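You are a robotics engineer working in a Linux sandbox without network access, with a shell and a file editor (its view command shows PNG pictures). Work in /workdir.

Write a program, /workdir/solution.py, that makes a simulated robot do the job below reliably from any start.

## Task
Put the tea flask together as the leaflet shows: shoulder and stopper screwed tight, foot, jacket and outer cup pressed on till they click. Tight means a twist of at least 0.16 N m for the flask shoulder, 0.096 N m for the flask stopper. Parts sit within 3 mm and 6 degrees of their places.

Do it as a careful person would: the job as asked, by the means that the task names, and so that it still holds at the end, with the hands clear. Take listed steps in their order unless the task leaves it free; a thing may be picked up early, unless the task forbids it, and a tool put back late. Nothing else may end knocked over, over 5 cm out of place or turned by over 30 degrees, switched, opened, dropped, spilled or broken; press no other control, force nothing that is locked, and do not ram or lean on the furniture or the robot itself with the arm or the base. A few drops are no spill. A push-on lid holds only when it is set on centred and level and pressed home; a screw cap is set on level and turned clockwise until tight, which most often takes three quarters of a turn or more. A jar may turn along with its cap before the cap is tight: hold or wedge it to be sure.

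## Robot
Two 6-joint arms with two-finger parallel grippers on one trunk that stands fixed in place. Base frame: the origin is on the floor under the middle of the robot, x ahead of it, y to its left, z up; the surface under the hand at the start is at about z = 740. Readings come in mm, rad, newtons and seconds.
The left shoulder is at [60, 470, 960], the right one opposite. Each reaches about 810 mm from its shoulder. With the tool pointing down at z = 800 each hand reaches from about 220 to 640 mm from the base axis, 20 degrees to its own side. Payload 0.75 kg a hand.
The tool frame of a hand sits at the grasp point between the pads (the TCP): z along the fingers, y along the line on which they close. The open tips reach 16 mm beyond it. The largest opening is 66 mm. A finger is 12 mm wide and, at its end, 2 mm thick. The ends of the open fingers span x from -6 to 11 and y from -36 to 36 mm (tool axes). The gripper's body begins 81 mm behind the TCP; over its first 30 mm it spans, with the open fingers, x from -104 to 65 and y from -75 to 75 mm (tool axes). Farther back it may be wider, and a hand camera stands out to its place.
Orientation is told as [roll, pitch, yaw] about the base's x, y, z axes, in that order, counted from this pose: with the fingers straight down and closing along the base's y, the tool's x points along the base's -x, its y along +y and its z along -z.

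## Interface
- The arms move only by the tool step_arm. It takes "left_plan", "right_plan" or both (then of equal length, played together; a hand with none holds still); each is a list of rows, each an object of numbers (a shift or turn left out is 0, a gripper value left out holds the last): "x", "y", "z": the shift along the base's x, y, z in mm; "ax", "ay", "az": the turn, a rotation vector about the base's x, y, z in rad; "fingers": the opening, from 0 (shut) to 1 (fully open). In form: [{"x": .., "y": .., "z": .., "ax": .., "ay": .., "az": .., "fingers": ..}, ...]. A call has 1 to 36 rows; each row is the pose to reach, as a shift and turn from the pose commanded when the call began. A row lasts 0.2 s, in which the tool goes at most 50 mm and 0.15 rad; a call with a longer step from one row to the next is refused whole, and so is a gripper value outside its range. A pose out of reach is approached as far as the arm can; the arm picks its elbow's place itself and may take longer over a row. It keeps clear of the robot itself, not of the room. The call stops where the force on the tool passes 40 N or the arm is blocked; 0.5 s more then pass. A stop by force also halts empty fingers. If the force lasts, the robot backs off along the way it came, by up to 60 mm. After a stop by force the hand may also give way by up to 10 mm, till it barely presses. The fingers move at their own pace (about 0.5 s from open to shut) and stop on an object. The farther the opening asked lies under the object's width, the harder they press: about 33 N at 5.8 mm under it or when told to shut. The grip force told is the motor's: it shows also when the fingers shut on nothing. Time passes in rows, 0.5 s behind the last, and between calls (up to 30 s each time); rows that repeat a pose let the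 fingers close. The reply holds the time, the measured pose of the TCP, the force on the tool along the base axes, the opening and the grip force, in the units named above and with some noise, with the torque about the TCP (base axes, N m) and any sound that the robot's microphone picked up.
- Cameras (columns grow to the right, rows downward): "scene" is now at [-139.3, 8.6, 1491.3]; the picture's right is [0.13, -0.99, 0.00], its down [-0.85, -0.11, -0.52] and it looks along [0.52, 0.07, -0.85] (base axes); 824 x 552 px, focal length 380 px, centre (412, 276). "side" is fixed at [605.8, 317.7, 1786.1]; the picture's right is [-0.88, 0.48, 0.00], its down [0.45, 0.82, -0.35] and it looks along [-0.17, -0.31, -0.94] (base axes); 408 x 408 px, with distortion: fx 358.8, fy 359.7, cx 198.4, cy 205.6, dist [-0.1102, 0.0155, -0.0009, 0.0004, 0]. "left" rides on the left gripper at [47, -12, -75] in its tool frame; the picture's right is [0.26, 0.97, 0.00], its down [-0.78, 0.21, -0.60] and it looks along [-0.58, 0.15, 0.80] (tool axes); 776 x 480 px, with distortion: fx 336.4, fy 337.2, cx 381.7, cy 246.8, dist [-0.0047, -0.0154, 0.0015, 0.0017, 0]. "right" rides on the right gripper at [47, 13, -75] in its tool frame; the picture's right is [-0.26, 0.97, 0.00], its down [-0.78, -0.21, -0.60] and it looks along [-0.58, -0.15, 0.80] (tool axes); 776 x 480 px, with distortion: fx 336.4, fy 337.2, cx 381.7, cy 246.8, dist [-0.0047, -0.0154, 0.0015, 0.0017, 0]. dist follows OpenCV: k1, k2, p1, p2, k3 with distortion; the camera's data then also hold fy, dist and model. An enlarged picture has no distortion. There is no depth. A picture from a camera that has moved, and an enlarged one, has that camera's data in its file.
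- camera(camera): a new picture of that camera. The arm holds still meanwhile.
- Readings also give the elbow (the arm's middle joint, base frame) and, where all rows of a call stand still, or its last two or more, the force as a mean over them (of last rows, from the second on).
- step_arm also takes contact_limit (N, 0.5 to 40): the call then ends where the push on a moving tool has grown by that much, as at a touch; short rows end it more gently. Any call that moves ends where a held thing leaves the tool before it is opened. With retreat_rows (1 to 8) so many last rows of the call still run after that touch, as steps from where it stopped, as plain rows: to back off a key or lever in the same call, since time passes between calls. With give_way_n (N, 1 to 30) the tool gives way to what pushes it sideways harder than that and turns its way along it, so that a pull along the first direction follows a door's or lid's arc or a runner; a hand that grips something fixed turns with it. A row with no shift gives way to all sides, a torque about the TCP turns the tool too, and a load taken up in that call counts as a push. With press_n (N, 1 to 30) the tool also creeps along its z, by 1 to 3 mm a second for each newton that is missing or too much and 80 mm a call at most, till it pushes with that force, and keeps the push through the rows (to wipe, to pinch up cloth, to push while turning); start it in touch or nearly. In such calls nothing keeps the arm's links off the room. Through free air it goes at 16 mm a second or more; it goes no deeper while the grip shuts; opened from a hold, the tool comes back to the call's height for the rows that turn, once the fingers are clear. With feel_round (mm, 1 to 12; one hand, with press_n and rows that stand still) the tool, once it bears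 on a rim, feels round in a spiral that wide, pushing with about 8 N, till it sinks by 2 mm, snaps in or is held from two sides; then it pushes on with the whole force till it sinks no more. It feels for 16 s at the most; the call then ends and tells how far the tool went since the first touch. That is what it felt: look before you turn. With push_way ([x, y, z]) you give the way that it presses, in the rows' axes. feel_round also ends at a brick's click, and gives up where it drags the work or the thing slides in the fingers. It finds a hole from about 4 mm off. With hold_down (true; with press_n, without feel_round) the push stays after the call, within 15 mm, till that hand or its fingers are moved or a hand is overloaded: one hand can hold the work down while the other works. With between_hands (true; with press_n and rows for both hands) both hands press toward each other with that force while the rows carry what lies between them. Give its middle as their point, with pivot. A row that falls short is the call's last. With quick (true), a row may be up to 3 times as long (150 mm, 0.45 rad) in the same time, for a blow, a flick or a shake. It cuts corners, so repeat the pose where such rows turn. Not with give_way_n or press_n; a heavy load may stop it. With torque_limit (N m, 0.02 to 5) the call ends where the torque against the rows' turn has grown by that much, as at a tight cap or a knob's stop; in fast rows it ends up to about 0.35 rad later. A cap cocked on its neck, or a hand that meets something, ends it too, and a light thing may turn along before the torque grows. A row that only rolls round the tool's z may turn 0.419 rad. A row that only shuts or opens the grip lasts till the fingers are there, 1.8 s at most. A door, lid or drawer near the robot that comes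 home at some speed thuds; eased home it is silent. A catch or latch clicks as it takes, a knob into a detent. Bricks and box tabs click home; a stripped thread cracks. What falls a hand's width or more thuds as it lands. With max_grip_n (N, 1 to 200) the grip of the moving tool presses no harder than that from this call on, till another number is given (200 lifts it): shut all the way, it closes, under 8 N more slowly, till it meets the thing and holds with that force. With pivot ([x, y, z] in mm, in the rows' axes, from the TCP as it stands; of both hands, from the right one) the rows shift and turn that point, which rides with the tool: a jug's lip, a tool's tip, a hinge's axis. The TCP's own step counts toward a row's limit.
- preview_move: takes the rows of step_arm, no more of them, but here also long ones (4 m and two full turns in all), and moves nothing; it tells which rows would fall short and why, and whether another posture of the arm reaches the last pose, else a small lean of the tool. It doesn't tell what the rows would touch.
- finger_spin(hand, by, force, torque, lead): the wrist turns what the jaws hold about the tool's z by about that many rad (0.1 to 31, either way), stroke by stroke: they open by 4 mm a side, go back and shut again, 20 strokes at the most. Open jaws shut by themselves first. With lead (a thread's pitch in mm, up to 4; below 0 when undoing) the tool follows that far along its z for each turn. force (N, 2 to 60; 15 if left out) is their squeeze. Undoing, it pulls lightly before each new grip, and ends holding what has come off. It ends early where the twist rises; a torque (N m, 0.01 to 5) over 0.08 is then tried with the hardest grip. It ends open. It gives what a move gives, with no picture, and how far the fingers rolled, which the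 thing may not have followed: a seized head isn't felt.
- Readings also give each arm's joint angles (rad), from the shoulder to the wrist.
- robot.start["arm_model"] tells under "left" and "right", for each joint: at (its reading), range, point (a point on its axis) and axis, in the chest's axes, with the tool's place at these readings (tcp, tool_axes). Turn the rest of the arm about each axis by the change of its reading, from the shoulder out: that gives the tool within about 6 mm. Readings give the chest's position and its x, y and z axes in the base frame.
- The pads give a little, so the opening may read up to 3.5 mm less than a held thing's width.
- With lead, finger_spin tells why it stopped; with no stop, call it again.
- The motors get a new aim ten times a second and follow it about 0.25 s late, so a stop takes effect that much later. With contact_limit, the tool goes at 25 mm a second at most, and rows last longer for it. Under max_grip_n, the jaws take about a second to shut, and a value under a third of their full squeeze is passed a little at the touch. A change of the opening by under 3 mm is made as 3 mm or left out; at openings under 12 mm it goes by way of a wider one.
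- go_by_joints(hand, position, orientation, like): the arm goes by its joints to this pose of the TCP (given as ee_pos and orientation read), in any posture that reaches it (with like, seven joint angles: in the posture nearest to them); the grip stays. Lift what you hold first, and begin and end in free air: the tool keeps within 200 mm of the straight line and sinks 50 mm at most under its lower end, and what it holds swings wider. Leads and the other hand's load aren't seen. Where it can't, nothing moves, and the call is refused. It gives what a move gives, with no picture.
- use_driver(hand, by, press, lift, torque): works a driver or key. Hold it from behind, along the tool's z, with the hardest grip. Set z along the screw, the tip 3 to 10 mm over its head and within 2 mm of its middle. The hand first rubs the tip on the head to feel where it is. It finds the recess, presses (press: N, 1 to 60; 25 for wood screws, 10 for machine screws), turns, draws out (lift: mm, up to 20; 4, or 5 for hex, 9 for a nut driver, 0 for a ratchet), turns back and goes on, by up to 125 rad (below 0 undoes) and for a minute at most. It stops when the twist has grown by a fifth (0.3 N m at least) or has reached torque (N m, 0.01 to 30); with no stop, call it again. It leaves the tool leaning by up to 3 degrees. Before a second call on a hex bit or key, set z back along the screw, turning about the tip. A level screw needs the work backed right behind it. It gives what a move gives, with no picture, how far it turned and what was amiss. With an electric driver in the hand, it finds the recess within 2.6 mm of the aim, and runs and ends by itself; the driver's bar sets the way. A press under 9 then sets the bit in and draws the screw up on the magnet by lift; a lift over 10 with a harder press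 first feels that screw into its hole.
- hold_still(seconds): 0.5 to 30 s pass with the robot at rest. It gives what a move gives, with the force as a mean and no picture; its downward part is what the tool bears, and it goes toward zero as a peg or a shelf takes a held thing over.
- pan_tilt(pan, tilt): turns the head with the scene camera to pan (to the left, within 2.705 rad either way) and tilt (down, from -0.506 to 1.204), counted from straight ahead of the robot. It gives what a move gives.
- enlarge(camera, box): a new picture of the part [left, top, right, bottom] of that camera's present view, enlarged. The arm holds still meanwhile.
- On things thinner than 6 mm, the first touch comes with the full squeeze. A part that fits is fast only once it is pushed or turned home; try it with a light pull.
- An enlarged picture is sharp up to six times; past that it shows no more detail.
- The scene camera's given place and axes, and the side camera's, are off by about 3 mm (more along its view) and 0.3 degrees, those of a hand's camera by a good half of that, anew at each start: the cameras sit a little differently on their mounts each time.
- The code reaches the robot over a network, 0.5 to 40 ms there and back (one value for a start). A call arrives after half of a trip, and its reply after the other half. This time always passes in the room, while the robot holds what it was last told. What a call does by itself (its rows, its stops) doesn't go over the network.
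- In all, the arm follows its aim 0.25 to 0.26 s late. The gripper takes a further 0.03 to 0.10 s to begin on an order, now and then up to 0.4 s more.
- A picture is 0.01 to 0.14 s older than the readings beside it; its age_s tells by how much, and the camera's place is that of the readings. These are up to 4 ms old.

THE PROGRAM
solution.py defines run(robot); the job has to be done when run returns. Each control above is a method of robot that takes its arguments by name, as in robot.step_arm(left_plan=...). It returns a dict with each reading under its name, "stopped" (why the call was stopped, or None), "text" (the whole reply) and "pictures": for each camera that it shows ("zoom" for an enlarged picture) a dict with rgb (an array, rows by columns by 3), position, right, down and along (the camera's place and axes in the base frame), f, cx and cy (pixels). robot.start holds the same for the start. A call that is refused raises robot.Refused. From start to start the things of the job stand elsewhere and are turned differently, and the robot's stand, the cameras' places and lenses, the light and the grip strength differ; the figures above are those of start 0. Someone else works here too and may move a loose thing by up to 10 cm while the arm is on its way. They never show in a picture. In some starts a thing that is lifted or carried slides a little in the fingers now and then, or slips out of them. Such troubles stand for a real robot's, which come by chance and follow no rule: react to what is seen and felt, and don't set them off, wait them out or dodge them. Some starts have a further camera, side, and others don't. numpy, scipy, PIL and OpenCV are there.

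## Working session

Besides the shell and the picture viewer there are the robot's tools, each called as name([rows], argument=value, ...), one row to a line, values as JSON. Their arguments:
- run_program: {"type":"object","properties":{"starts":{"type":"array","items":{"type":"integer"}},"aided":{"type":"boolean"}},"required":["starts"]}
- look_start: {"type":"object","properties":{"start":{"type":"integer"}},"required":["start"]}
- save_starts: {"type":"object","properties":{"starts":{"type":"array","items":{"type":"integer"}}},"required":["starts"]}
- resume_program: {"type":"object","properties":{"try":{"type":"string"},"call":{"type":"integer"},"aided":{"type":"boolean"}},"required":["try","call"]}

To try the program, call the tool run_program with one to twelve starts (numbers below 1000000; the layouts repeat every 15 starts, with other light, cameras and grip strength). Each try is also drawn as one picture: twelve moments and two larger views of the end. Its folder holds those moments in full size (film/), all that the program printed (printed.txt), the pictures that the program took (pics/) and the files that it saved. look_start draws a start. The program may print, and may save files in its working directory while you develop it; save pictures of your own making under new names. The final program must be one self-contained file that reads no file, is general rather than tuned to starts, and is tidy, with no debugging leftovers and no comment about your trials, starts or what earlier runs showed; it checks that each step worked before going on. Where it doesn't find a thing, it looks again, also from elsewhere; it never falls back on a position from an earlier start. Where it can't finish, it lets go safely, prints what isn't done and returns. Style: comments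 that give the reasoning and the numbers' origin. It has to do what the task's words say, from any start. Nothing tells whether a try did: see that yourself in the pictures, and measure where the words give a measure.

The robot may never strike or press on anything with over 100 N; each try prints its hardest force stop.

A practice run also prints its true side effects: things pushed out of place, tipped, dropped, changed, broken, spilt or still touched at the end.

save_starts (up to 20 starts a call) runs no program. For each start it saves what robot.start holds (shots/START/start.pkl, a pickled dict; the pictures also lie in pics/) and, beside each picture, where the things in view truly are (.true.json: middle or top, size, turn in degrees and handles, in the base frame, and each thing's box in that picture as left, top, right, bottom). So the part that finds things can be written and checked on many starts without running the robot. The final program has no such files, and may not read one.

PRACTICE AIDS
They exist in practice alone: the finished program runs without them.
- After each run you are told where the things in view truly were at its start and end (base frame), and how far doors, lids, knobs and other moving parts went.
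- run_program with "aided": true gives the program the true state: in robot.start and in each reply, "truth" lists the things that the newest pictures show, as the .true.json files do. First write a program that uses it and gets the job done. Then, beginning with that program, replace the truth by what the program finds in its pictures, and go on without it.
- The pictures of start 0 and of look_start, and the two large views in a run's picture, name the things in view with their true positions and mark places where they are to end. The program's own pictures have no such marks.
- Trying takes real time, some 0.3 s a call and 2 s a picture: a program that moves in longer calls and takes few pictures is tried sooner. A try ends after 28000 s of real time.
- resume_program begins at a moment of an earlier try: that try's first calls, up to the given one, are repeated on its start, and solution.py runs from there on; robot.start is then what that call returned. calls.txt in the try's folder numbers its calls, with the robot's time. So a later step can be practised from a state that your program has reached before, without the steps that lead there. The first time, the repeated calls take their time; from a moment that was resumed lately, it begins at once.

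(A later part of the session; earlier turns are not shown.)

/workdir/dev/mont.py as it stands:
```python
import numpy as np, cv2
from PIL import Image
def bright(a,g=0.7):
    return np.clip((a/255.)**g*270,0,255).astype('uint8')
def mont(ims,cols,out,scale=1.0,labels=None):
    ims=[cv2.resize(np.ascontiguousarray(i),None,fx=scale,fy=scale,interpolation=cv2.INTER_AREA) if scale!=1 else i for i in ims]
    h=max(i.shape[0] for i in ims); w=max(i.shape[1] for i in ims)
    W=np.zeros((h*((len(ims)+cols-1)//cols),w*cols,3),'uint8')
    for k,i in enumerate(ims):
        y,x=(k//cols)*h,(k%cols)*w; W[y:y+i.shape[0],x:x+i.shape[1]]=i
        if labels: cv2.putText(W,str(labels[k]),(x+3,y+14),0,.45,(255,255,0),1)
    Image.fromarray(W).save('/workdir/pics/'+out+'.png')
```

```bash
cd /workdir/runs && for d in 025_start0 025_start11; do echo "== $d"; awk '/landed shoulder/{f=1} f{print} /seated\? stopper/{if(f)exit}' $d/printed.txt | grep -E "landed|turn|seated|holding" | sed -E 's/size \[[^]]*\]//; s/ +/ /g' | awk '/turn/{n++; line[n]=$0; next} {for(i=1;i<=n;i++) if(i<=2||i>n-5||i%9==0) print line[i]; n=0; print}' | cut -c1-150; done
```

```text
== 025_start0
601 landed shoulder 5.98 TRUE [353.0, 91.0, 939.0] tilt 0 yaw 115.0 z [912.0, 966.0]
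615 holding 57.40 [ 2.68 3.20 -0.50]
617 turn -1.35 -0.39 [347.72 94.43 959.81] [-1.48 1.04 3.71] 0.04 0.03 [353.0, 91.0, 939.0] size t 0 yaw 101.0 z [912.0, 966.0]
619 turn -1.11 -0.48 [347.74 94.83 959.64] [-3.57 3.91 2.25] 0.05 0.02 [353.0, 91.0, 939.0] size lt 0 yaw 86.0 z [912.0, 966.0]
633 turn 0.64 -0.55 [349.70 96.53 958.28] [-0.17 2.37 4.42] 0.06 -0.03 [353.0, 90.0, 938.0] size t 0 yaw -13.0 z [911.0, 964.0]
656 turn -2.59 -0.66 [348.68 95.16 955.67] [-0.24 -1.37 1.16] 0.03 0.01 [352.0, 92.0, 936.0] size 0 yaw -142.0 z [909.0, 963.0]
674 turn -0.33 -0.34 [349.06 95.35 954.18] [-0.56 0.59 1.12] 0.04 -0.02 [353.0, 91.0, 935.0] size lt 0 yaw 89.0 z [908.0, 962.0]
688 turn 1.41 -0.63 [349.33 95.60 953.18] [-0.35 -0.56 0.08] 0.09 -0.03 [352.0, 91.0, 934.0] size t 0 yaw -11.0 z [907.0, 961.0]
690 turn 1.66 -0.47 [349.36 95.57 953.00] [-1.32 0.93 -0.11] 0.07 -0.04 [352.0, 91.0, 934.0] size t 0 yaw -26.0 z [907.0, 961.0]
692 turn 1.91 -0.71 [348.95 95.38 952.79] [-0.51 -1.58 0.55] 0.06 -0.04 [352.0, 91.0, 933.0] size t 0 yaw -40.0 z [906.0, 960.0]
694 turn 2.15 -1.35 [348.86 95.39 952.68] [-0.64 -0.87 0.31] 0.23 -0.19 [352.0, 91.0, 933.0] size t 0 yaw -54.0 z [906.0, 960.0]
696 turn 2.39 -1.98 [348.85 95.28 952.57] [-0.46 -0.15 1.72] 0.51 -0.40 [352.0, 91.0, 933.0] size t 0 yaw -66.0 z [906.0, 960.0]
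704 seated? shoulder 0.44 -0.05 1.38 True TRUE [351.0, 91.0, 933.0] tilt 0 yaw -65.0 z [906.0, 960.0]
704 seated? shoulder 0.44 -0.05 1.38 True TRUE [351.0, 91.0, 933.0] tilt 0 yaw -65.0 z [906.0, 960.0]
770 landed stopper 7.50 TRUE [352.0, 90.0, 970.0] tilt 1 yaw 74.0 z [957.0, 983.0]
780 holding 57.40 [ 3.05 3.51 -1.03]
782 turn -1.33 -0.34 [346.69 91.29 981.68] [ 3.18 -4.70 8.34] 0.02 0.06 [352.0, 89.0, 970.0] size lt 0 yaw 59.0 z [957.0, 983.0]
784 turn -1.08 -0.18 [346.71 91.16 981.59] [ 2.23 -4.25 4.55] 0.04 -0.02 [353.0, 89.0, 970.0] size lt 0 yaw 45.0 z [956.0, 983.0]
798 turn 0.67 -0.32 [346.77 90.78 980.33] [ 3.20 -4.47 8.19] -0.01 0.03 [352.0, 88.0, 969.0] size t 0 yaw -55.0 z [955.0, 982.0]
821 turn -2.58 -0.27 [346.27 93.19 977.21] [-1.99 2.02 0.03] 0.05 -0.02 [352.0, 89.0, 967.0] size t 1 yaw 176.0 z [954.0, 981.0]
839 turn -0.33 -0.33 [345.64 91.07 976.11] [ 2.33 -5.49 5.40] 0.02 0.01 [349.0, 90.0, 966.0] size lt 0 yaw 47.0 z [952.0, 979.0]
853 turn 1.42 -0.36 [345.38 90.93 975.27] [-2.37 0.37 0.72] 0.07 -0.03 [352.0, 90.0, 965.0] size t 1 yaw -53.0 z [951.0, 979.0]
855 turn 1.67 -0.44 [345.45 90.95 975.14] [-0.71 -0.33 2.36] 0.05 -0.08 [353.0, 89.0, 965.0] size t 2 yaw -68.0 z [951.0, 979.0]
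857 turn 1.92 -0.49 [345.38 91.13 975.19] [-0.25 -1.06 4.22] 0.05 -0.16 [353.0, 89.0, 965.0] size t 2 yaw -82.0 z [951.0, 979.0]
859 turn 2.17 -0.63 [345.44 91.16 975.13] [ 0.54 -1.67 2.51] 0.16 -0.26 [353.0, 89.0, 965.0] size t 2 yaw -96.0 z [951.0, 978.0]
861 turn 2.38 -2.68 [344.77 91.59 975.15] [-3.90 2.48 0.05] 0.69 -0.59 [352.0, 89.0, 965.0] size 1 yaw -107.0 z [951.0, 978.0]
870 seated? stopper 0.95 1.12 3.27 True TRUE [350.0, 89.0, 964.0] tilt 0 yaw -107.0 z [951.0, 977.0]
== 025_start11
768 landed shoulder 4.38 TRUE [376.0, 148.0, 939.0] tilt 1 yaw 180.0 z [912.0, 967.0]
779 holding 57.60 [-0.59 0.23 4.43]
781 turn -1.26 -0.17 [372.82 155.93 958.54] [-2.19 1.41 1.09] 0.08 -0.07 [376.0, 148.0, 939.0] siz t 1 yaw 166.0 z [912.0, 966.0]
783 turn -1.01 -0.09 [372.86 156.37 958.20] [-1.22 0.21 3.08] 0.05 -0.05 [376.0, 148.0, 939.0] siz t 0 yaw 151.0 z [912.0, 966.0]
797 turn 0.74 -0.38 [376.11 160.20 956.81] [0.33 2.42 1.08] 0.01 0.00 [377.0, 148.0, 938.0] siz lt 0 yaw 52.0 z [911.0, 965.0]
820 turn -2.58 -0.53 [373.91 158.39 953.17] [ 1.00 -0.42 0.44] 0.10 -0.02 [375.0, 149.0, 936.0] siz t 0 yaw -77.0 z [909.0, 963.0]
838 turn -0.33 -0.48 [373.96 158.05 952.05] [ 2.40 -2.75 0.71] 0.08 -0.06 [374.0, 150.0, 935.0] siz t 0 yaw 154.0 z [908.0, 962.0]
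852 turn 1.42 -0.37 [373.96 158.10 951.41] [ 0.10 -0.77 -0.22] 0.09 -0.01 [375.0, 150.0, 934.0] siz lt 1 yaw 54.0 z [907.0, 961.0]
854 turn 1.67 -0.30 [374.16 157.92 951.50] [ 0.05 -0.05 -0.38] 0.03 -0.02 [375.0, 150.0, 934.0] siz lt 1 yaw 40.0 z [907.0, 961.0]
856 turn 1.92 -0.57 [374.16 158.11 951.31] [ 0.20 -0.54 0.22] 0.08 -0.07 [375.0, 150.0, 934.0] siz lt 1 yaw 25.0 z [906.0, 961.0]
858 turn 2.15 -1.23 [374.03 158.23 951.10] [ 1.44 -1.40 1.63] 0.25 -0.19 [375.0, 150.0, 934.0] siz lt 1 yaw 12.0 z [906.0, 961.0]
860 turn 2.39 -2.14 [373.92 158.32 951.01] [ 0.49 -0.59 2.43] 0.47 -0.42 [376.0, 149.0, 933.0] siz ilt 1 yaw 0.0 z [906.0, 961.0]
868 seated? shoulder 0.41 0.21 1.32 True TRUE [373.0, 148.0, 933.0] tilt 0 yaw 0.0 z [906.0, 960.0]
868 seated? shoulder 0.41 0.21 1.32 True TRUE [373.0, 148.0, 933.0] tilt 0 yaw 0.0 z [906.0, 960.0]
932 landed stopper 7.51 TRUE [373.0, 147.0, 970.0] tilt 0 yaw -113.0 z [957.0, 983.0]
943 holding 57.60 [ 4.45 8.95 -0.72]
945 turn -1.24 -0.10 [370.72 153.18 982.85] [-0.54 -0.65 1.94] 0.04 -0.02 [374.0, 147.0, 970.0] siz 0 yaw -127.0 z [957.0, 983.0]
947 turn -1.00 -0.39 [370.84 153.19 982.66] [-2.89 3.03 1.44] 0.01 -0.06 [374.0, 146.0, 970.0] siz 0 yaw -141.0 z [956.0, 983.0]
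961 turn 0.75 -0.34 [372.31 154.14 981.83] [ 1.16 -0.76 2.25] 0.08 -0.02 [374.0, 146.0, 969.0] siz t 0 yaw 118.0 z [955.0, 982.0]
984 turn -2.59 -0.45 [371.30 154.95 977.93] [ 0.54 0.39 -0.29] 0.05 0.01 [373.0, 146.0, 967.0] siz t 0 yaw -11.0 z [954.0, 980.0]
1002 turn -0.33 -0.17 [368.92 151.68 976.76] [ 0.82 -3.37 2.39] 0.08 -0.02 [368.0, 146.0, 966.0] siz 1 yaw -140.0 z [953.0, 980.0]
1012 turn 0.91 -0.51 [368.85 151.14 975.44] [ 0.51 -2.96 1.94] 0.06 0.01 [371.0, 147.0, 965.0] siz t 0 yaw 149.0 z [952.0, 978.0]
1014 turn 1.16 -0.31 [369.03 151.32 975.35] [ 0.11 -2.93 0.55] 0.05 -0.02 [371.0, 147.0, 965.0] siz t 0 yaw 134.0 z [952.0, 978.0]
1016 turn 1.41 -0.41 [368.94 151.62 975.14] [ 0.85 -3.38 1.20] 0.04 0.02 [372.0, 146.0, 965.0] siz t 0 yaw 120.0 z [952.0, 978.0]
1018 turn 1.65 -1.06 [369.31 151.73 975.04] [ 0.64 -2.56 0.22] 0.23 -0.11 [373.0, 146.0, 965.0] siz t 1 yaw 107.0 z [951.0, 978.0]
1020 turn 1.86 -3.44 [369.88 151.80 975.12] [-0.43 -2.70 4.87] 0.87 -0.69 [373.0, 146.0, 965.0] siz lt 1 yaw 95.0 z [951.0, 978.0]
1028 seated? stopper 0.65 1.27 3.59 True TRUE [373.0, 147.0, 964.0] tilt 0 yaw 95.0 z [951.0, 977.0]
```

```bash
cd /workdir/runs && (grep -B3 -E "^181 TROUBLE" 025_start5/printed.txt; echo; awk '/landed loop/{f=1} f{print} /checkpoint gasket/{if(f)exit}' 025_start5/printed.txt | grep -E "landed|press|seated|TROUBLE|straight|gripped|inspect" ; echo; grep -B4 -E "^429 TROUBLE" 025_start11/printed.txt;  grep -B3 -E "^140 TROUBLE" 025_start14/printed.txt; grep -A3 -E "^140 TROUBLE" 025_start14/printed.txt) | sed -E 's/size \[[^]]*\]//; s/ +/ /g' | cut -c1-190
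```

```text
173 ==== checkpoint liner sim 261.2 real 247 cpu 41
181 sight left liner [17.21 9.20 2.61] [ 3.06 -7.41 -5.21] support 0.46
liner: the liner is not where it was
181 TROUBLE liner the liner is not where it was

405 landed loop 8.81 TRUE [351.0, 151.0, 899.0] tilt 5 yaw 44.0 z [887.0, 911.0]
406 press 4 [ 1.75 1.48 -0.31] [-1.17 1.23 6.60] [-0.13 -0.10 0.03]
407 press 8 [ 1.77 1.47 -0.38] [ 2.74 -2.19 10.90] [-0.12 0.07 0.02]
410 inspect loop flask [-0.24 0.03] host [ 0.04 -0.16] loose [-0.04 -0.06 -0.02] [ 0.09 0.00 -0.31] cam [-0.10 -0.12 -0.51] [ 0.16 -0.06 0.00] [0.96 0.91 0.95 0.73] [155 100 176 192]
410 pressed loop 8.55 TRUE [351.0, 151.0, 898.0] tilt 5 yaw 45.0 z [886.0, 910.0]
414 inspect loop flask [-1.37 -1.52] host [-0.20 -0.22] loose [-1.48 -1.61 0.09] [ 0.36 -0.28 -0.22] cam [-0.17 0.32 0.74] [-0.11 0.02 0.06] [0.95 0.94 0.96 0.91] [153 101 224 183]
414 seated? loop 0.66 8.63 4.06 False TRUE [350.0, 150.0, 898.0] tilt 4 yaw 45.0 z [887.0, 910.0]
422 gripped loop 31.70 33
423 straighten 0.00 [0.05 0.06 1.00] [ 3.25 -2.26 16.88]
424 straighten 0.33 [0.04 0.04 1.00] [ 4.43 -2.67 15.84]
425 straighten 0.67 [0.02 0.02 1.00] [ 1.53 0.12 14.65]
426 straighten 1.00 [ 0.01 -0.00 1.00] [ 0.47 1.34 12.89]
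427 press 4 [ 1.27 2.39 -5.26] [1.57 0.08 7.94] [0.09 0.09 0.04]
428 press 8 [ 1.58 2.07 -5.42] [ 2.11 -1.38 12.03] [ 0.16 0.19 -0.04]
431 inspect loop flask [2.50 2.45] host [-0.22 -0.47] loose [1.09 0.65 4.08] [-3.15 2.62 1.45] cam [-0.18 -0.82 -0.99] [ 0.20 -0.04 -0.09] [0.93 0.91 0.93 0.68] [151 100 152 171]
431 pressed loop 7.44 TRUE [351.0, 152.0, 897.0] tilt 5 yaw 46.0 z [885.0, 909.0]
435 inspect loop flask [-2.29 -2.29] host [-0.18 -0.26] loose [-2.14 -2.17 -0.13] [-0.04 -0.30 -0.59] cam [0.10 0.74 0.84] [-0.13 0.01 0.07] [0.94 0.91 0.96 0.88] [153 104 215 180]
435 seated? loop 0.72 7.31 4.09 False TRUE [350.0, 150.0, 897.0] tilt 4 yaw 45.0 z [886.0, 908.0]
435 TROUBLE loop the loop does not sit as it should
458 inspect loop flask [-0.07 -0.22] host [-0.13 -0.33] loose [-0.05 0.06 0.03] [ 0.09 0.07 -0.06] cam [-4.11 -5.57 2.84] [ 0.58 0.62 -0.17] [0.97 0.90 0.96 0.87] [104 77 213 193]
458 seated? loop 0.68 7.34 4.06 False TRUE [350.0, 150.0, 897.0] tilt 4 yaw 45.0 z [886.0, 908.0]
470 gripped loop 32.00 33
471 straighten 0.00 [0.05 0.06 1.00] [-2.27 2.15 11.79]
472 straighten 0.33 [0.04 0.04 1.00] [-3.83 3.51 10.02]
473 straighten 0.67 [0.02 0.02 1.00] [-2.40 2.52 9.18]
474 straighten 1.00 [ 0.01 -0.00 1.00] [-3.94 3.84 7.39]
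475 press 4 [ 1.22 0.94 -4.98] [ 0.03 -0.43 2.67] [ 0.11 0.16 -0.02]
476 press 8 [ 1.42 0.62 -5.16] [-0.51 0.04 7.42] [ 0.10 0.24 -0.05]
479 inspect loop flask [1.31 0.63] host [-0.29 -0.28] loose [0.14 0.71 3.73] [-3.23 2.38 -0.44] cam [-0.08 0.08 -0.65] [ 0.15 -0.20 0.03] [0.94 0.90 0.92 0.81] [145 100 161 174]
479 pressed loop 6.12 TRUE [351.0, 150.0, 895.0] tilt 4 yaw 45.0 z [884.0, 907.0]
483 inspect loop flask [-1.14 -0.60] host [-0.12 -0.26] loose [-1.39 -0.85 -6.18] [ 2.50 -2.79 -1.04] cam [0.67 1.21 0.75] [-0.18 0.04 0.03] [0.96 0.91 0.94 0.88] [147 102 204 188]
483 seated? loop 0.66 -0.08 0.68 False TRUE [350.0, 150.0, 890.0] tilt 0 yaw 44.0 z [882.0, 898.0]

416 lower 14.50 [0.25 1.30 4.41] [1.15 0.75 9.43]
421 locate loop [-1.08 -1.57] 0.96 TRUE [279.0, 24.0, 748.0] tilt 0 yaw 59.0 z [740.0, 756.0]
429 sight left loop [ -4.76 7.18 -11.07] [ 4.74 2.12 -0.56] support 0.12
loop: the loop is not where it was
429 TROUBLE loop the loop is not where it was
134 ==== checkpoint cushion sim 190.7 real 181 cpu 29
140 sight left cushion [14.72 -6.43 4.81] [-3.56 -5.83 -0.38] support 0.15
cushion: the cushion is not where it was
140 TROUBLE cushion the cushion is not where it was
140 TROUBLE cushion the cushion is not where it was
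151 flask [-0.87 -0.07] [-1.07 -0.09] [0.88 0.79]
151 found cushion (array([418.35, 332.25, 752.00]), array([0.00, 0.00, 1.00])) TRUE [421.0, 337.0, 752.0] tilt 0 yaw 12.0 z [740.0, 764.0]
155 sight left cushion [ 0.53 -0.55 0.95] [ 0.47 -0.68 -0.05] support 1.00
```

```bash
cd /workdir/dev && python3 - <<'E'
import cv2,glob
from mont import mont
fs=[glob.glob('/workdir/runs/025_start5/o/0181_*')[0],glob.glob('/workdir/runs/025_start11/o/0429_*')[0]]
mont([cv2.imread(f)[...,::-1] for f in fs],2,'a',0.7,[f.split('/')[-1][:-4] for f in fs])
E
grep -A3 -E "^181 TROUBLE" ../runs/025_start5/printed.txt | cut -c1-200; grep -E "found liner" ../runs/025_start5/printed.txt | cut -c1-200; grep -A3 -E "^429 TROUBLE" ../runs/025_start11/printed.txt | cut -c1-200; grep -n -B1 -A32 "^def grips" src/50_plan.py
```

```text
181 TROUBLE liner the liner is not where it was
197 flask [0.10 0.33] [-0.32  0.21] [0.92 0.47]
197 found liner (array([541.47, 277.54, 762.74]), array([-1.00, -0.02,  0.01])) TRUE [544.0, 287.0, 764.0] size [47.0, 47.0, 170.0] tilt 90 yaw -89.0 z [735.0, 792.0]
202 sight left liner [ 1.58 -0.47 -0.99] [-0.17  0.65 -0.89] support 0.91
21 found liner (array([600.41, 298.74, 762.82]), array([-1.00,  0.10,  0.01])) TRUE [603.0, 309.0, 764.0] size [47.0, 47.0, 170.0] tilt 90 yaw -95.0 z [740.0, 787.0]
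197 found liner (array([541.47, 277.54, 762.74]), array([-1.00, -0.02,  0.01])) TRUE [544.0, 287.0, 764.0] size [47.0, 47.0, 170.0] tilt 90 yaw -89.0 z [735.0, 792.0]
429 TROUBLE loop the loop is not where it was
441 flask [-1.18 -0.03] [-0.21  0.22] [0.86 0.76]
441 found loop (array([357.99,  29.10, 748.00]), array([-0.00,  0.00,  1.00])) TRUE [366.0, 34.0, 748.0] size [98.0, 68.0, 16.0] tilt 0 yaw 58.0 z [740.0, 756.0]
442 ferry loop left lean 0.00 [357.99  29.10 748.00] -> [492.00 306.00 740.00]
45-
46:def grips(part, arm, to_mount):
47-    """The ways to take a part as it lies. Leaning the hand adds reach, at a cost."""
48-    found = []
49-
50-    def add(cost, R, point, behind, width, depth):
51-        # What is to be screwed has to lie on the wrist's axis, a little off the pads' middle.
52-        T = pose(point - R @ (TIP * [not (to_mount and part.twist), 1, 1] - behind * Z), R)
53-        found.append(Grip(cost, inv(part.T) @ T, width, depth))
54-
55-    if abs(part.axis[2]) < 0.7:
56-        # On its side: across its axis, pitched along it or rolled round it.
57-        rolls, offsets = (0, 15, -15, 26, -26, 34, -34, 41, -41), (0, -35, 14, 42) if part.long and not to_mount else (0,)
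58-        for flip, pitch, roll, offset in itertools.product((0, np.pi), range(-45, 46, 15), rolls, offsets):
59-            point = carried(part.T, part.pinch or part.height / 2 * Z) + offset * part.axis
60-            R = turn(roll * DEG * part.axis) @ tool_axes(bearing(part.axis) + flip, pitch * DEG)
61-            behind = part.behind if abs(roll) < 20 else 6
62-            if not to_mount or (part.long and abs(roll) < 20 and -0.55 < R[:, 2] @ part.axis < 0.05):
63-                add(0.25 * abs(roll) + 0.1 * abs(pitch) + 0.3 * abs(offset), R, point, behind, part.width, behind + 0.6 * part.radius)
64-        return found
65-    if part.axis[2] < 0:
66-        return found
67-    leans = (0,) if to_mount and (part.twist or part.click) else (0, 10, 20) if to_mount else (0, 12, 22, 30, 37, 43, 48, 53)
68-    outward = bearing(part.centre - arm.shoulder)
69-    # Inside a ring, a fingertip is in the way of what the ring goes over: it dips in only a little.
70-    eye, depth = part.shapes[-1].at.any(), 2.5 if to_mount else 5.0
71-    for lean, turn_by in itertools.product(leans, range(-165, 166, 15)):
72-        heading, cost = outward + turn_by * DEG, 0.3 * lean + 0.01 * abs(turn_by)
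73-        R = tool_axes(heading, lean * DEG)
74-        if lean and abs(turn_by) > 45:
75-            continue
76-        if part.pinch and not (eye and abs(R[:, 1] @ part.T[:3, 0]) > 0.25):
77-            # At the very end of the reach, the tips take only the top.
78-            height, behind = (part.pinch[2], part.behind) if lean < 45 else (max(part.pinch[2], part.height - 5.5), 3.5)
```

View /workdir/pics/a.png

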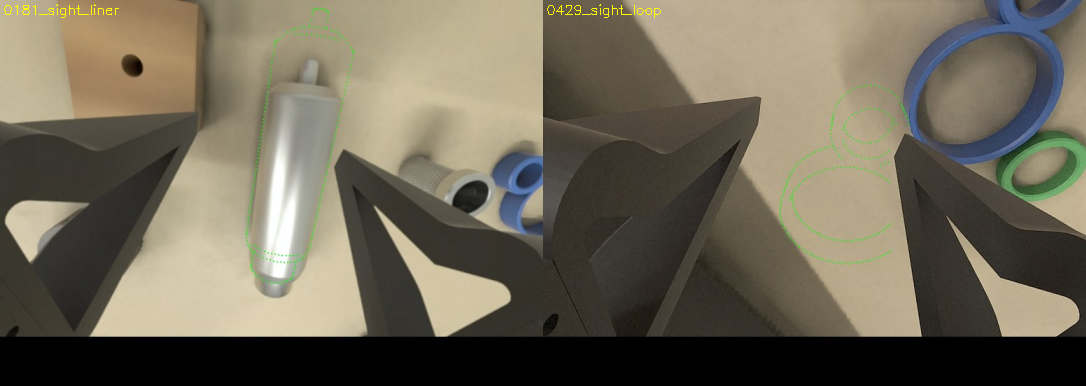

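```bash
cd /workdir/dev && sed -n '1,45p;78,369p' src/50_plan.py
```

```text
# ---------------------------------------------------------------- planning

# A way to take a part: the tool's pose in the part's frame and the width between the pads.
Grip = collections.namedtuple('Grip', 'cost tool width depth')
# The robot's own deck, in front of which the table begins.
DECK_FRONT, DECK_TOP = 155.0, 860.0
# The hand's body reaches 75 mm to each side: so much must be free round the flask, and more.
BEST_SITE, SITE_ROOM = np.array([385.0, 140.0, TABLE]), 90.0
# Room in mm round the hand: for work guided by a camera, and for blind moves.
NEAR, FAR = 11.0, 28.0


@functools.lru_cache
def hand_points(opening):
    """Points on the fingers, and on the rest of the hand."""
    skins = [slab.skin() for slab in hand_slabs(opening)]
    return np.concatenate(skins[:2]), np.concatenate(skins[2:])


def pillar(place, radius, height):
    thing = Part('pillar', [(0, 0), (radius, 0), (radius, height), (0, height)])
    thing.T = pose([place[0], place[1], TABLE])
    return thing


def cheapest(options, rate):
    """The option with the least cost plus rating, and that sum. Options are (cost, option); the
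    rating, which is slow to work out, is never negative, and infinite where it is of no use."""
    best, least = None, np.inf
    for cost, option in sorted(options, key=lambda pair: pair[0]):
        if cost >= least:
            break
        cost += rate(option)
        if cost < least:
            best, least = option, cost
    return best, least


def supposing(part, T, check):
    """What the check would give if the part lay at T, or were gone."""
    was, part.T = part.T, T
    outcome, part.T = check(), was
    return outcome


            height, behind = (part.pinch[2], part.behind) if lean < 45 else (max(part.pinch[2], part.height - 5.5), 3.5)
            add(cost, R, carried(part.T, (*part.pinch[:2], height)), behind, part.width, part.height - height + behind)
        for side in (1, -1) if part.wall and not (to_mount and part.pinch) else ():
            point = part.T[:3, 3] + side * (part.radius - part.wall / 2) * R[:, 1] + (part.height - depth + 2) * Z
            if not eye or norm(point - carried(part.T, part.pinch)) > 38:
                add(cost + 3, R, point, 2, part.wall, depth)
    return found


def opening_for(width):
    return min(OPEN, width + 18)


class Bench:
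    """What stands where on the table, and the room that leaves the arms.

    parts   the flask's parts        built  those that are in place, the boot first
    lumps   other, low things        walls  the ground taken by tall things, as a tree of points
    """

    def __init__(self, left, right):
        self.left, self.right = left, right
        self.parts, self.built, self.lumps, self.walls, self.chosen = flask_parts(), [], [], None, None

    def __getitem__(self, name):
        return next(part for part in self.parts if part.name == name)

    @property
    def site(self):
        return self.parts[0].T[:3, 3] if self.built else self.chosen

    def things(self):
        return [thing for thing in self.parts + self.lumps if thing.T is not None]

    def loose(self):
        return [part for part in self.parts[len(self.built):] if part.T is not None]

    def on_flask(self, part):
        return part is not self.parts[0] and bool(self.built) and norm((part.centre - self.site)[:2]) < 25

    def slide_flask(self, by):
        for part in self.built:
            part.T = shifted(part.T, by)

    def cloud(self, arm, postures, opening, load):
        """Points on the fingers with their load, on the rest of the hand, and along the forearm."""
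        elbow, wrist, R = arm.links(postures)
        front, back = hand_points(round(opening))
        if load is not None:
            front = np.r_[front, load]
        tcp = (wrist + WRIST * R[..., 2])[:, None]
        forearm = wrist[:, None] + np.linspace(0, 1, 10)[:, None] * (elbow - wrist)[:, None]
        return tcp + front @ R.transpose(0, 2, 1), tcp + back @ R.transpose(0, 2, 1), forearm

    @staticmethod
    def load(part, grip):
        return None if part is None else carried(grip, part.skin())

    def room(self, arm, postures, opening, load=None, touching=(), away=(), also=(), alone=False):
        """The least distance of the arm from anything, for each posture. The fingers, which the
        camera guides, get by with less, and they and their load may be `touching` some things.
        Things may be `away` by then, or `also` there; the other arm is away if this one is `alone`."""
        front, back, forearm = self.cloud(arm, postures, opening, load)
        other = self.right if arm is self.left else self.left
        clouds = self.cloud(other, [other.q], other.opening, self.load(other.held, other.grip))
        trees = [] if alone else [(cKDTree(np.r_[clouds[0][0], clouds[1][0]]), 8), (cKDTree(clouds[2][0]), 50)]
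        least = np.full(len(postures), 99.0)
        for points, slack in ((front, 6), (back, 0), (forearm, -45)):
            height = points[..., 2]
            gaps = [np.maximum(points[..., 0] - DECK_FRONT, height - DECK_TOP)]
            if points is not front or not touching:
                gaps.append(height - TABLE)
            if self.walls is not None:
                gaps.append(np.maximum(self.walls.query(points[..., :2], distance_upper_bound=90)[0], height - 1030))
            gaps += [tree.query(points, distance_upper_bound=130)[0] - radius for tree, radius in trees]
            low, high = points.min((0, 1)) - 170, points.max((0, 1)) + 170
            for thing in [*self.things(), *also]:
                left_out = thing is arm.held or thing in away or (points is front and thing in touching)
                if not left_out and (thing.centre > low).all() and (thing.centre < high).all():
                    gaps.append(thing.distances(points))
            least = np.minimum(least, np.min(gaps, (0, 2)) + slack)
        return least

    def rate(self, arm, poses, opening, **context):
        """How awkward a way through these tool poses is; infinite where it is not free."""
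        postures = [arm.posture(T) for T in poses]
        if any(q is None for q in postures):
            return np.inf
        postures = np.array(postures)
        if np.ptp(postures[:, 3]) > 1.0:
            return np.inf
        room = self.room(arm, postures, opening, **context).min()
        # Near its limits a joint leaves no play for corrections.
        play = np.minimum(postures - LOWEST, HIGHEST - postures).min()
        return np.inf if room < NEAR else (0.5 * max(FAR - room, 0) + 40 * max(0.12 - play, 0)
                                           + 2 * np.abs(postures[:, 3]).max())

    def rate_grip(self, arm, part, grip, **context):
        T, opening = part.T @ grip.tool, opening_for(grip.width)
        if carried(T, hand_points(round(opening))[0])[:, 2].min() < TABLE + 1.5:
            return np.inf
        return self.rate(arm, [T, backed(T, 25), backed(T, grip.depth + 35), shifted(T, 40 * Z)], opening,
                         touching=[part], **context)

    def can_take(self, part, arms, later=False):
        """Now, or later, when the parts before it are in the flask."""
        before = self.parts[:self.parts.index(part)] if later else []
        flask = [pillar(self.site, 42, max(one.seat + one.height for one in before))] if before else []
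        return any(self.rate_grip(arm, part, grip, away=before, also=flask, alone=True) < np.inf
                   for arm in arms for grip in grips(part, arm, False))

    def choose_site(self):
        """A place at which both hands can work at the flask's full height, and to which the fewest
        parts have to be moved. The boot lands up to 20 mm off, so a new place needs that margin."""
        def cost(site, margin):
            far = [norm((site - arm.shoulder)[:2]) for arm in (self.left, self.right)]
            lumps = [lump.distances(site) for lump in self.lumps]
            if not (395 + margin < far[0] < 500 - margin and far[1] < 750 - margin and site[0] > 300 + margin) or min(lumps + [99]) < 90:
                return np.inf
            crowd = sum(part.distances(site + 10 * Z) < SITE_ROOM + margin / 2 for part in self.loose()[1:])
            return 10 * crowd + 0.05 * norm(site - BEST_SITE) + margin / 2 - 3 * np.array_equal(site, self.chosen)
        grid = [np.array([x, y, TABLE]) for x in range(300, 520, 10) for y in range(0, 300, 10)]
        self.chosen = min([(np.r_[self.parts[0].T[:2, 3], TABLE], 0)] + [(site, 22) for site in grid], key=lambda one: cost(*one))[0]

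    def in_the_way(self):
        """Parts that are too near the site, or that no hand could take with the flask standing."""
        for part in self.loose()[1:]:
            if part.distances(self.site + 10 * Z) < SITE_ROOM or (
                    self.can_take(part, (self.left, self.right)) and not self.can_take(part, (self.left, self.right), later=True)):
                yield part

    def mounting(self, part, grip, **context):
        """The part's pose in the flask, turned so that the left hand, which holds it at `grip`,
        has room all the way down, and its fingers do not hide it from the cameras."""
        heights = np.linspace(part.seat, part.gates[0] + 15, 6)
        outward = bearing(self.site - self.left.shoulder)
        options = []
        for yaw in np.arange(24) * 15 * DEG:
            T = pose(self.site, turn(yaw * Z))
            R = T[:3, :3] @ grip[:3, :3].T
            heading = bearing(R[:, 2] if part.long else -R[:, 0])
            wanted = outward if part.long else VIEW_HEADING
            options.append((5 * angle_between(level(heading), level(wanted)), T))

        def rate(T):
            poses = [shifted(T, h * Z) @ inv(grip) for h in heights]
            return self.rate(self.left, poses + [backed(poses[0], 70 if part.long else 35)], opening_for(part.width or part.wall),
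                             load=self.load(part, grip), touching=self.built, **context)
        return cheapest(options, rate)

    def plan_mount(self, part):
        """A grip by which the left hand can take the part and put it in, or None."""
        def rate(grip):
            cost = self.rate_grip(self.left, part, grip, alone=True)
            # From straight above, a round part ends up in the fingers the same whatever the heading.
            kind = tuple(inv(grip.tool)[:3, 2:].round(1).ravel())
            if cost < np.inf and kind not in known:
                known[kind] = self.mounting(part, inv(grip.tool), away=[part], alone=True)[1]
            return cost + known.get(kind, 0)
        known = {}
        return cheapest([(grip.cost, grip) for grip in grips(part, self.left, True)], rate)[0]

    def plan_regrip(self, part):
        """A grip on a part that is in the flask: by its neck, or else the last grip on it, from
        the side on which there is room."""
        if part.neck:
            point, behind, width = part.neck
            R = turn_onto(Z, part.axis) @ tool_axes(VIEW_HEADING)
            T = pose(carried(part.T, point) - R @ (TIP - behind * Z), R)
            return Grip(0, inv(part.T) @ T, width, part.height - point[2] + behind)
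        T = self.mounting(part, inv(part.taken.tool), away=[part], alone=True)[0]
        if T is None:
            raise Trouble(f'the left hand has no room to take the {part.name} again')
        if len(part.shapes) == 1:
            part.T = pose(part.T[:3, 3], turn_onto(Z, part.axis) @ T[:3, :3])
        return part.taken

    def plan_hold(self, **context):
        """A grip for the right hand on the standing jacket, from the side and under the loop."""
        arm, jacket, options = self.right, self['jacket'], []
        for aside, lean, height in itertools.product(range(-30, 31, 10), (74, 82), (92, 84)):
            R = tool_axes(bearing(jacket.centre - arm.shoulder) + aside * DEG, lean * DEG)
            T = pose(carried(jacket.T, height * Z) - R @ (TIP - 10 * Z), R)
            options.append((0.1 * abs(aside), Grip(0, inv(jacket.T) @ T, jacket.width, 30)))
        return cheapest(options, lambda grip: self.rate(arm, [backed(jacket.T @ grip.tool, back) for back in (0, 30, 65)],
                                                        OPEN, touching=self.built, **context))[0]

    def gap(self, points, but=()):
        """How far the points are from the nearest thing."""
        gaps = [thing.distances(points) for thing in self.things() if thing not in but]
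        return np.min(gaps + [self.walls.query(points[..., :2])[0]] if self.walls is not None else gaps, 0)

    def places(self, part, arm, spots):
        """Free poses for the part, with costs: as it lies now but turned about the vertical, or
        stood up again if it has fallen over."""
        ways = [shifted(part.T, -part.centre * [1, 1, 0])]
        if not part.long and abs(part.axis[2]) < 0.7:
            ways.append(pose(TABLE * Z, turn_onto(part.axis, Z) @ part.T[:3, :3]))
        facing, skin = bearing(part.centre - arm.shoulder), part.skin()[::2]
        options = [(cost + 0.02 * abs(more) + 30 * (way is not ways[-1]),
                    pose([*spot, 0], turn((bearing(spot - arm.shoulder[:2]) - facing + more * DEG) * Z)) @ way)
                   for cost, spot in spots for more in (0, 45, -45, 90, -90, 135, -135, 180) for way in ways]
        gaps = self.gap(np.array([carried(T, skin) for _, T in options]), [part]).min(1)
        return [(cost + 0.3 * max(55 - gap, 0), T) for (cost, T), gap in zip(options, gaps) if gap > 22]

    def spots(self, part, reach):
        """Points of the table, with costs, that are well off the site and within reach of the left hand."""
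        grid = np.array(list(itertools.product(range(250, 620, 22), range(-200, 620, 22))), float)
        far, apart = norm(grid - self.left.shoulder[:2], axis=1), norm(grid - self.site[:2], axis=1)
        apart -= part.height / 2 if part.long else part.radius
        cost = 0.01 * norm(grid - part.centre[:2], axis=1) + 0.04 * (far - 480).clip(0) + 0.15 * (150 - apart).clip(0)
        cost += 0.06 * (90 - norm(grid[:, None] - self.lanes()[:, :2], axis=2).min(1)).clip(0)
        return [(cost[i], grid[i]) for i in np.flatnonzero((apart > SITE_ROOM + 20) & (far > 290) & (far < reach))]

    def lanes(self):
        """Points of the table over which the arms lie low when they hold the flask from the side."""
        return np.array([self.site + far * level(bearing(arm.shoulder - self.site))
                         for arm in (self.left, self.right) for far in (120, 200)])

    def hindrances(self, part, needed, possible):
        """The parts next to these points, each with spots that are well clear of them: first
        those without which the work would be possible, then the nearest."""
        others = [other for other in self.loose() if other is not part and other.distances(needed).min() < 115]
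        for other in sorted(others, key=lambda other: (not supposing(other, None, possible), other.distances(needed).min())):
            yield other, [(cost, spot) for cost, spot in self.spots(other, 630) if norm(needed[:, :2] - spot, axis=1).min() > 160]

    def plan_ferry(self, part, spots, check, arms):
        """An arm, a grip and a pose on one of the spots with which the check is passed, or None."""
        def rate(T):
            tool = T @ grip.tool
            cost = np.inf if len(refused) > 15 else self.rate(
                arm, [tool, shifted(tool, 40 * Z), backed(tool, grip.depth + 25)], opening_for(grip.width),
                touching=[part], away=[part], alone=True)
            if cost < np.inf and not supposing(part, T, check):
                refused.append(T)
                return np.inf
            return cost

        options = sorted(((grip.cost + self.rate_grip(arm, part, grip, alone=True), arm, grip)
                          for arm in arms for grip in grips(part, arm, False)), key=lambda option: option[0])
        if not spots:
            return None
        tried, places, best = collections.Counter(), {}, (np.inf, None)
        for cost, arm, grip in options:
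            # Grips that lean alike reach alike: two of a kind are enough to try.
            kind, refused = (arm.name, round((part.T @ grip.tool)[2, 2], 2)), []
            tried[kind] += 1
            if cost < best[0] - 6 and tried[kind] <= 2:
                if arm not in places:
                    places[arm] = self.places(part, arm, spots)
                goal, more = cheapest(places[arm], rate)
                if cost + more < best[0]:
                    best = cost + more, (arm, grip, goal)
        return best[1]

    def route(self, arm, goal):
        """Postures that lead to the goal: straight there, or by way of ends lifted and drawn in."""
        context = dict(opening=arm.opening, load=self.load(arm.held, arm.grip))
        ends = np.array([arm.aim, goal])
        end_room, end_places = self.room(arm, ends, **context), [arm.tool(q)[:3, 3] for q in ends]

        @functools.lru_cache
        def spare(a, b):
            way = np.linspace(a, b, int(np.abs(np.subtract(a, b)).max() / 0.05) + 2)
            _, wrist, R = arm.links(way)
            # Close to its ends a move may have as little room as they have.
            allowed = [room - 3 + 0.15 * norm(wrist + WRIST * R[..., 2] - place, axis=1)
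                       for room, place in zip(end_room, end_places)]
            return (self.room(arm, way, **context) - np.minimum(np.min(allowed, 0), FAR)).min()

        def lifted(q):
            T, inward = arm.tool(q), -level(q[0])
            ways = [(h + abs(k), arm.posture(shifted(T, h * Z + k * inward))) for h, k in
                    ((60, 0), (120, 20), (40, 80), (180, 70), (120, 140), (250, 130), (320, 200), (160, -80))]
            return [(0, [])] + [(cost, [tuple(via)]) for cost, via in ways if via is not None]

        start, goal = tuple(arm.aim), tuple(goal)
        options = [(a + b, [start, *first, *last, goal]) for a, first in lifted(arm.aim) for b, last in lifted(ends[1])]

        def rate(stops):
            lack = -min(spare(a, b) for a, b in zip(stops, stops[1:]))
            return np.inf if lack > 10 else 100 * max(lack, 0)
        stops = cheapest(options, rate)[0]
        if stops is None:
            raise Trouble(f'the {arm.name} arm has no free way')
        return [np.array(stop) for stop in stops[1:]]


# The scene camera looks along +x and the right hand's along about 60 degrees: with this heading
# of the left hand both see between its fingers and past its own camera.
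VIEW_HEADING = 40 * DEG
```

```bash
cd /workdir/dev && python3 - <<'E'
import cv2,glob,numpy as np
ims=[]
for f in [glob.glob('/workdir/runs/025_start11/o/0271_*')[0],glob.glob('/workdir/runs/025_start0/o/0229_*')+glob.glob('/workdir/runs/025_start0/o/0232_*')]:
    f=f if isinstance(f,str) else f[-1]
    im=cv2.imread(f); print(im.shape)
    ims.append(cv2.resize(im[60:400,230:560],None,fx=2.4,fy=2.4,interpolation=cv2.INTER_CUBIC))
cv2.imwrite('/workdir/pics/a.png',np.hstack(ims))
E
grep -E "landed (outer|inner|strainer|gasket|cushion|foot|jacket)|pressed (outer|inner|strainer|cushion|foot|jacket)|seated\? (outer|inner|strainer|gasket|jacket)" ../runs/025_start{0,5,11}/printed.txt | sed -E 's/.*025_//; s/printed.txt//; s/size \[[^]]*\]//; s/yaw [^ ]+//; s/TRUE \[[^]]*\]//; s/ +/ /g' | uniq | sort -k3,3 -s | cut -c1-110
```

```text
(552, 1600, 3)
(552, 1600, 3)
start0/:176 landed cushion 1.40 tilt 2 z [760.0, 786.0]
start5/:169 landed cushion -0.10 tilt 0 z [760.0, 784.0]
start11/:188 landed cushion 0.12 tilt 0 z [760.0, 784.0]
start0/:92 landed foot 5.90 tilt 1 z [749.0, 780.0]
start0/:99 pressed foot 0.43 tilt 0 z [744.0, 774.0]
start5/:123 landed foot 1.35 tilt 1 z [745.0, 776.0]
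start5/:129 pressed foot 0.07 tilt 0 z [744.0, 774.0]
start11/:143 landed foot 1.46 tilt 1 z [745.0, 776.0]
start11/:149 pressed foot 0.18 tilt 0 z [744.0, 774.0]
start0/:420 landed gasket 16.12 tilt 7 z [934.0, 950.0]
start0/:424 seated? gasket 1.19 16.49 7.59 False tilt 7 z [934.0, 949.0]
start0/:471 seated? gasket 10.07 12.13 4.37 False tilt 0 z [920.0, 930.0]
start0/:514 seated? gasket 1.08 0.09 0.79 False tilt 0 z [920.0, 930.0]
start5/:559 landed gasket 15.21 tilt 5 z [933.0, 949.0]
start5/:563 seated? gasket 0.53 15.65 5.48 False tilt 6 z [933.0, 949.0]
start5/:595 seated? gasket 0.77 0.10 0.41 False tilt 0 z [920.0, 930.0]
start11/:559 landed gasket 15.44 tilt 9 z [932.0, 951.0]
start11/:563 seated? gasket 0.41 16.75 8.89 False tilt 9 z [932.0, 951.0]
start11/:611 seated? gasket 1.77 10.25 6.29 False tilt 0 z [920.0, 930.0]
start11/:642 seated? gasket 0.57 0.12 0.53 False tilt 0 z [920.0, 930.0]
start0/:938 landed inner cup -0.05 tilt 0 z [935.0, 982.0]
start0/:942 seated? inner cup 0.44 -0.27 0.11 False tilt 0 z [935.0, 982.0]
start5/:1028 landed inner cup 0.12 tilt 0 z [935.0, 982.0]
start5/:1032 seated? inner cup 0.82 -0.03 0.41 False tilt 0 z [935.0, 982.0]
start11/:1107 landed inner cup 0.11 tilt 0 z [935.0, 982.0]
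start11/:1111 seated? inner cup 0.97 -0.03 0.28 False tilt 0 z [935.0, 982.0]
start0/:293 landed jacket 1.68 tilt 0 z [761.0, 920.0]
start0/:301 pressed jacket 1.03 tilt 0 z [760.0, 918.0]
start0/:305 seated? jacket 0.25 0.90 0.30 True tilt 0 z [760.0, 918.0]
start5/:315 landed jacket 1.98 tilt 0 z [761.0, 919.0]
start5/:322 pressed jacket 1.02 tilt 0 z [760.0, 918.0]
start5/:326 seated? jacket 1.12 0.79 0.44 True tilt 0 z [760.0, 918.0]
start11/:364 landed jacket 14.33 tilt 0 z [773.0, 932.0]
start11/:379 landed jacket 2.30 tilt 1 z [761.0, 920.0]
start11/:387 pressed jacket 1.12 tilt 0 z [760.0, 918.0]
start11/:391 seated? jacket 1.19 -0.18 0.52 True tilt 0 z [760.0, 918.0]
start0/:985 landed outer cup 0.01 tilt 1 z [935.0, 988.0]
start0/:991 pressed outer cup -0.72 tilt 0 z [935.0, 987.0]
start0/:995 seated? outer cup 0.50 -0.81 0.09 True tilt 0 z [935.0, 987.0]
start5/:1081 landed outer cup -0.29 tilt 2 z [935.0, 989.0]
start5/:1086 pressed outer cup -0.42 tilt 0 z [935.0, 987.0]
start5/:1090 seated? outer cup 0.41 -0.84 0.19 True tilt 0 z [935.0, 987.0]
start11/:1162 landed outer cup 0.07 tilt 0 z [936.0, 988.0]
start11/:1168 pressed outer cup -1.01 tilt 0 z [935.0, 987.0]
start11/:1172 seated? outer cup 0.95 -0.83 0.17 True tilt 0 z [935.0, 987.0]
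start0/:557 landed strainer -0.61 tilt 2 z [896.0, 951.0]
start0/:561 seated? strainer 1.57 -1.34 0.55 False tilt 0 z [895.0, 949.0]
start5/:637 landed strainer 0.18 tilt 2 z [895.0, 951.0]
start5/:641 seated? strainer 1.19 -1.39 1.01 False tilt 0 z [895.0, 949.0]
start11/:718 landed strainer -1.03 tilt 0 z [895.0, 949.0]
start11/:722 seated? strainer 1.04 -0.40 1.56 False tilt 0 z [895.0, 949.0]
```

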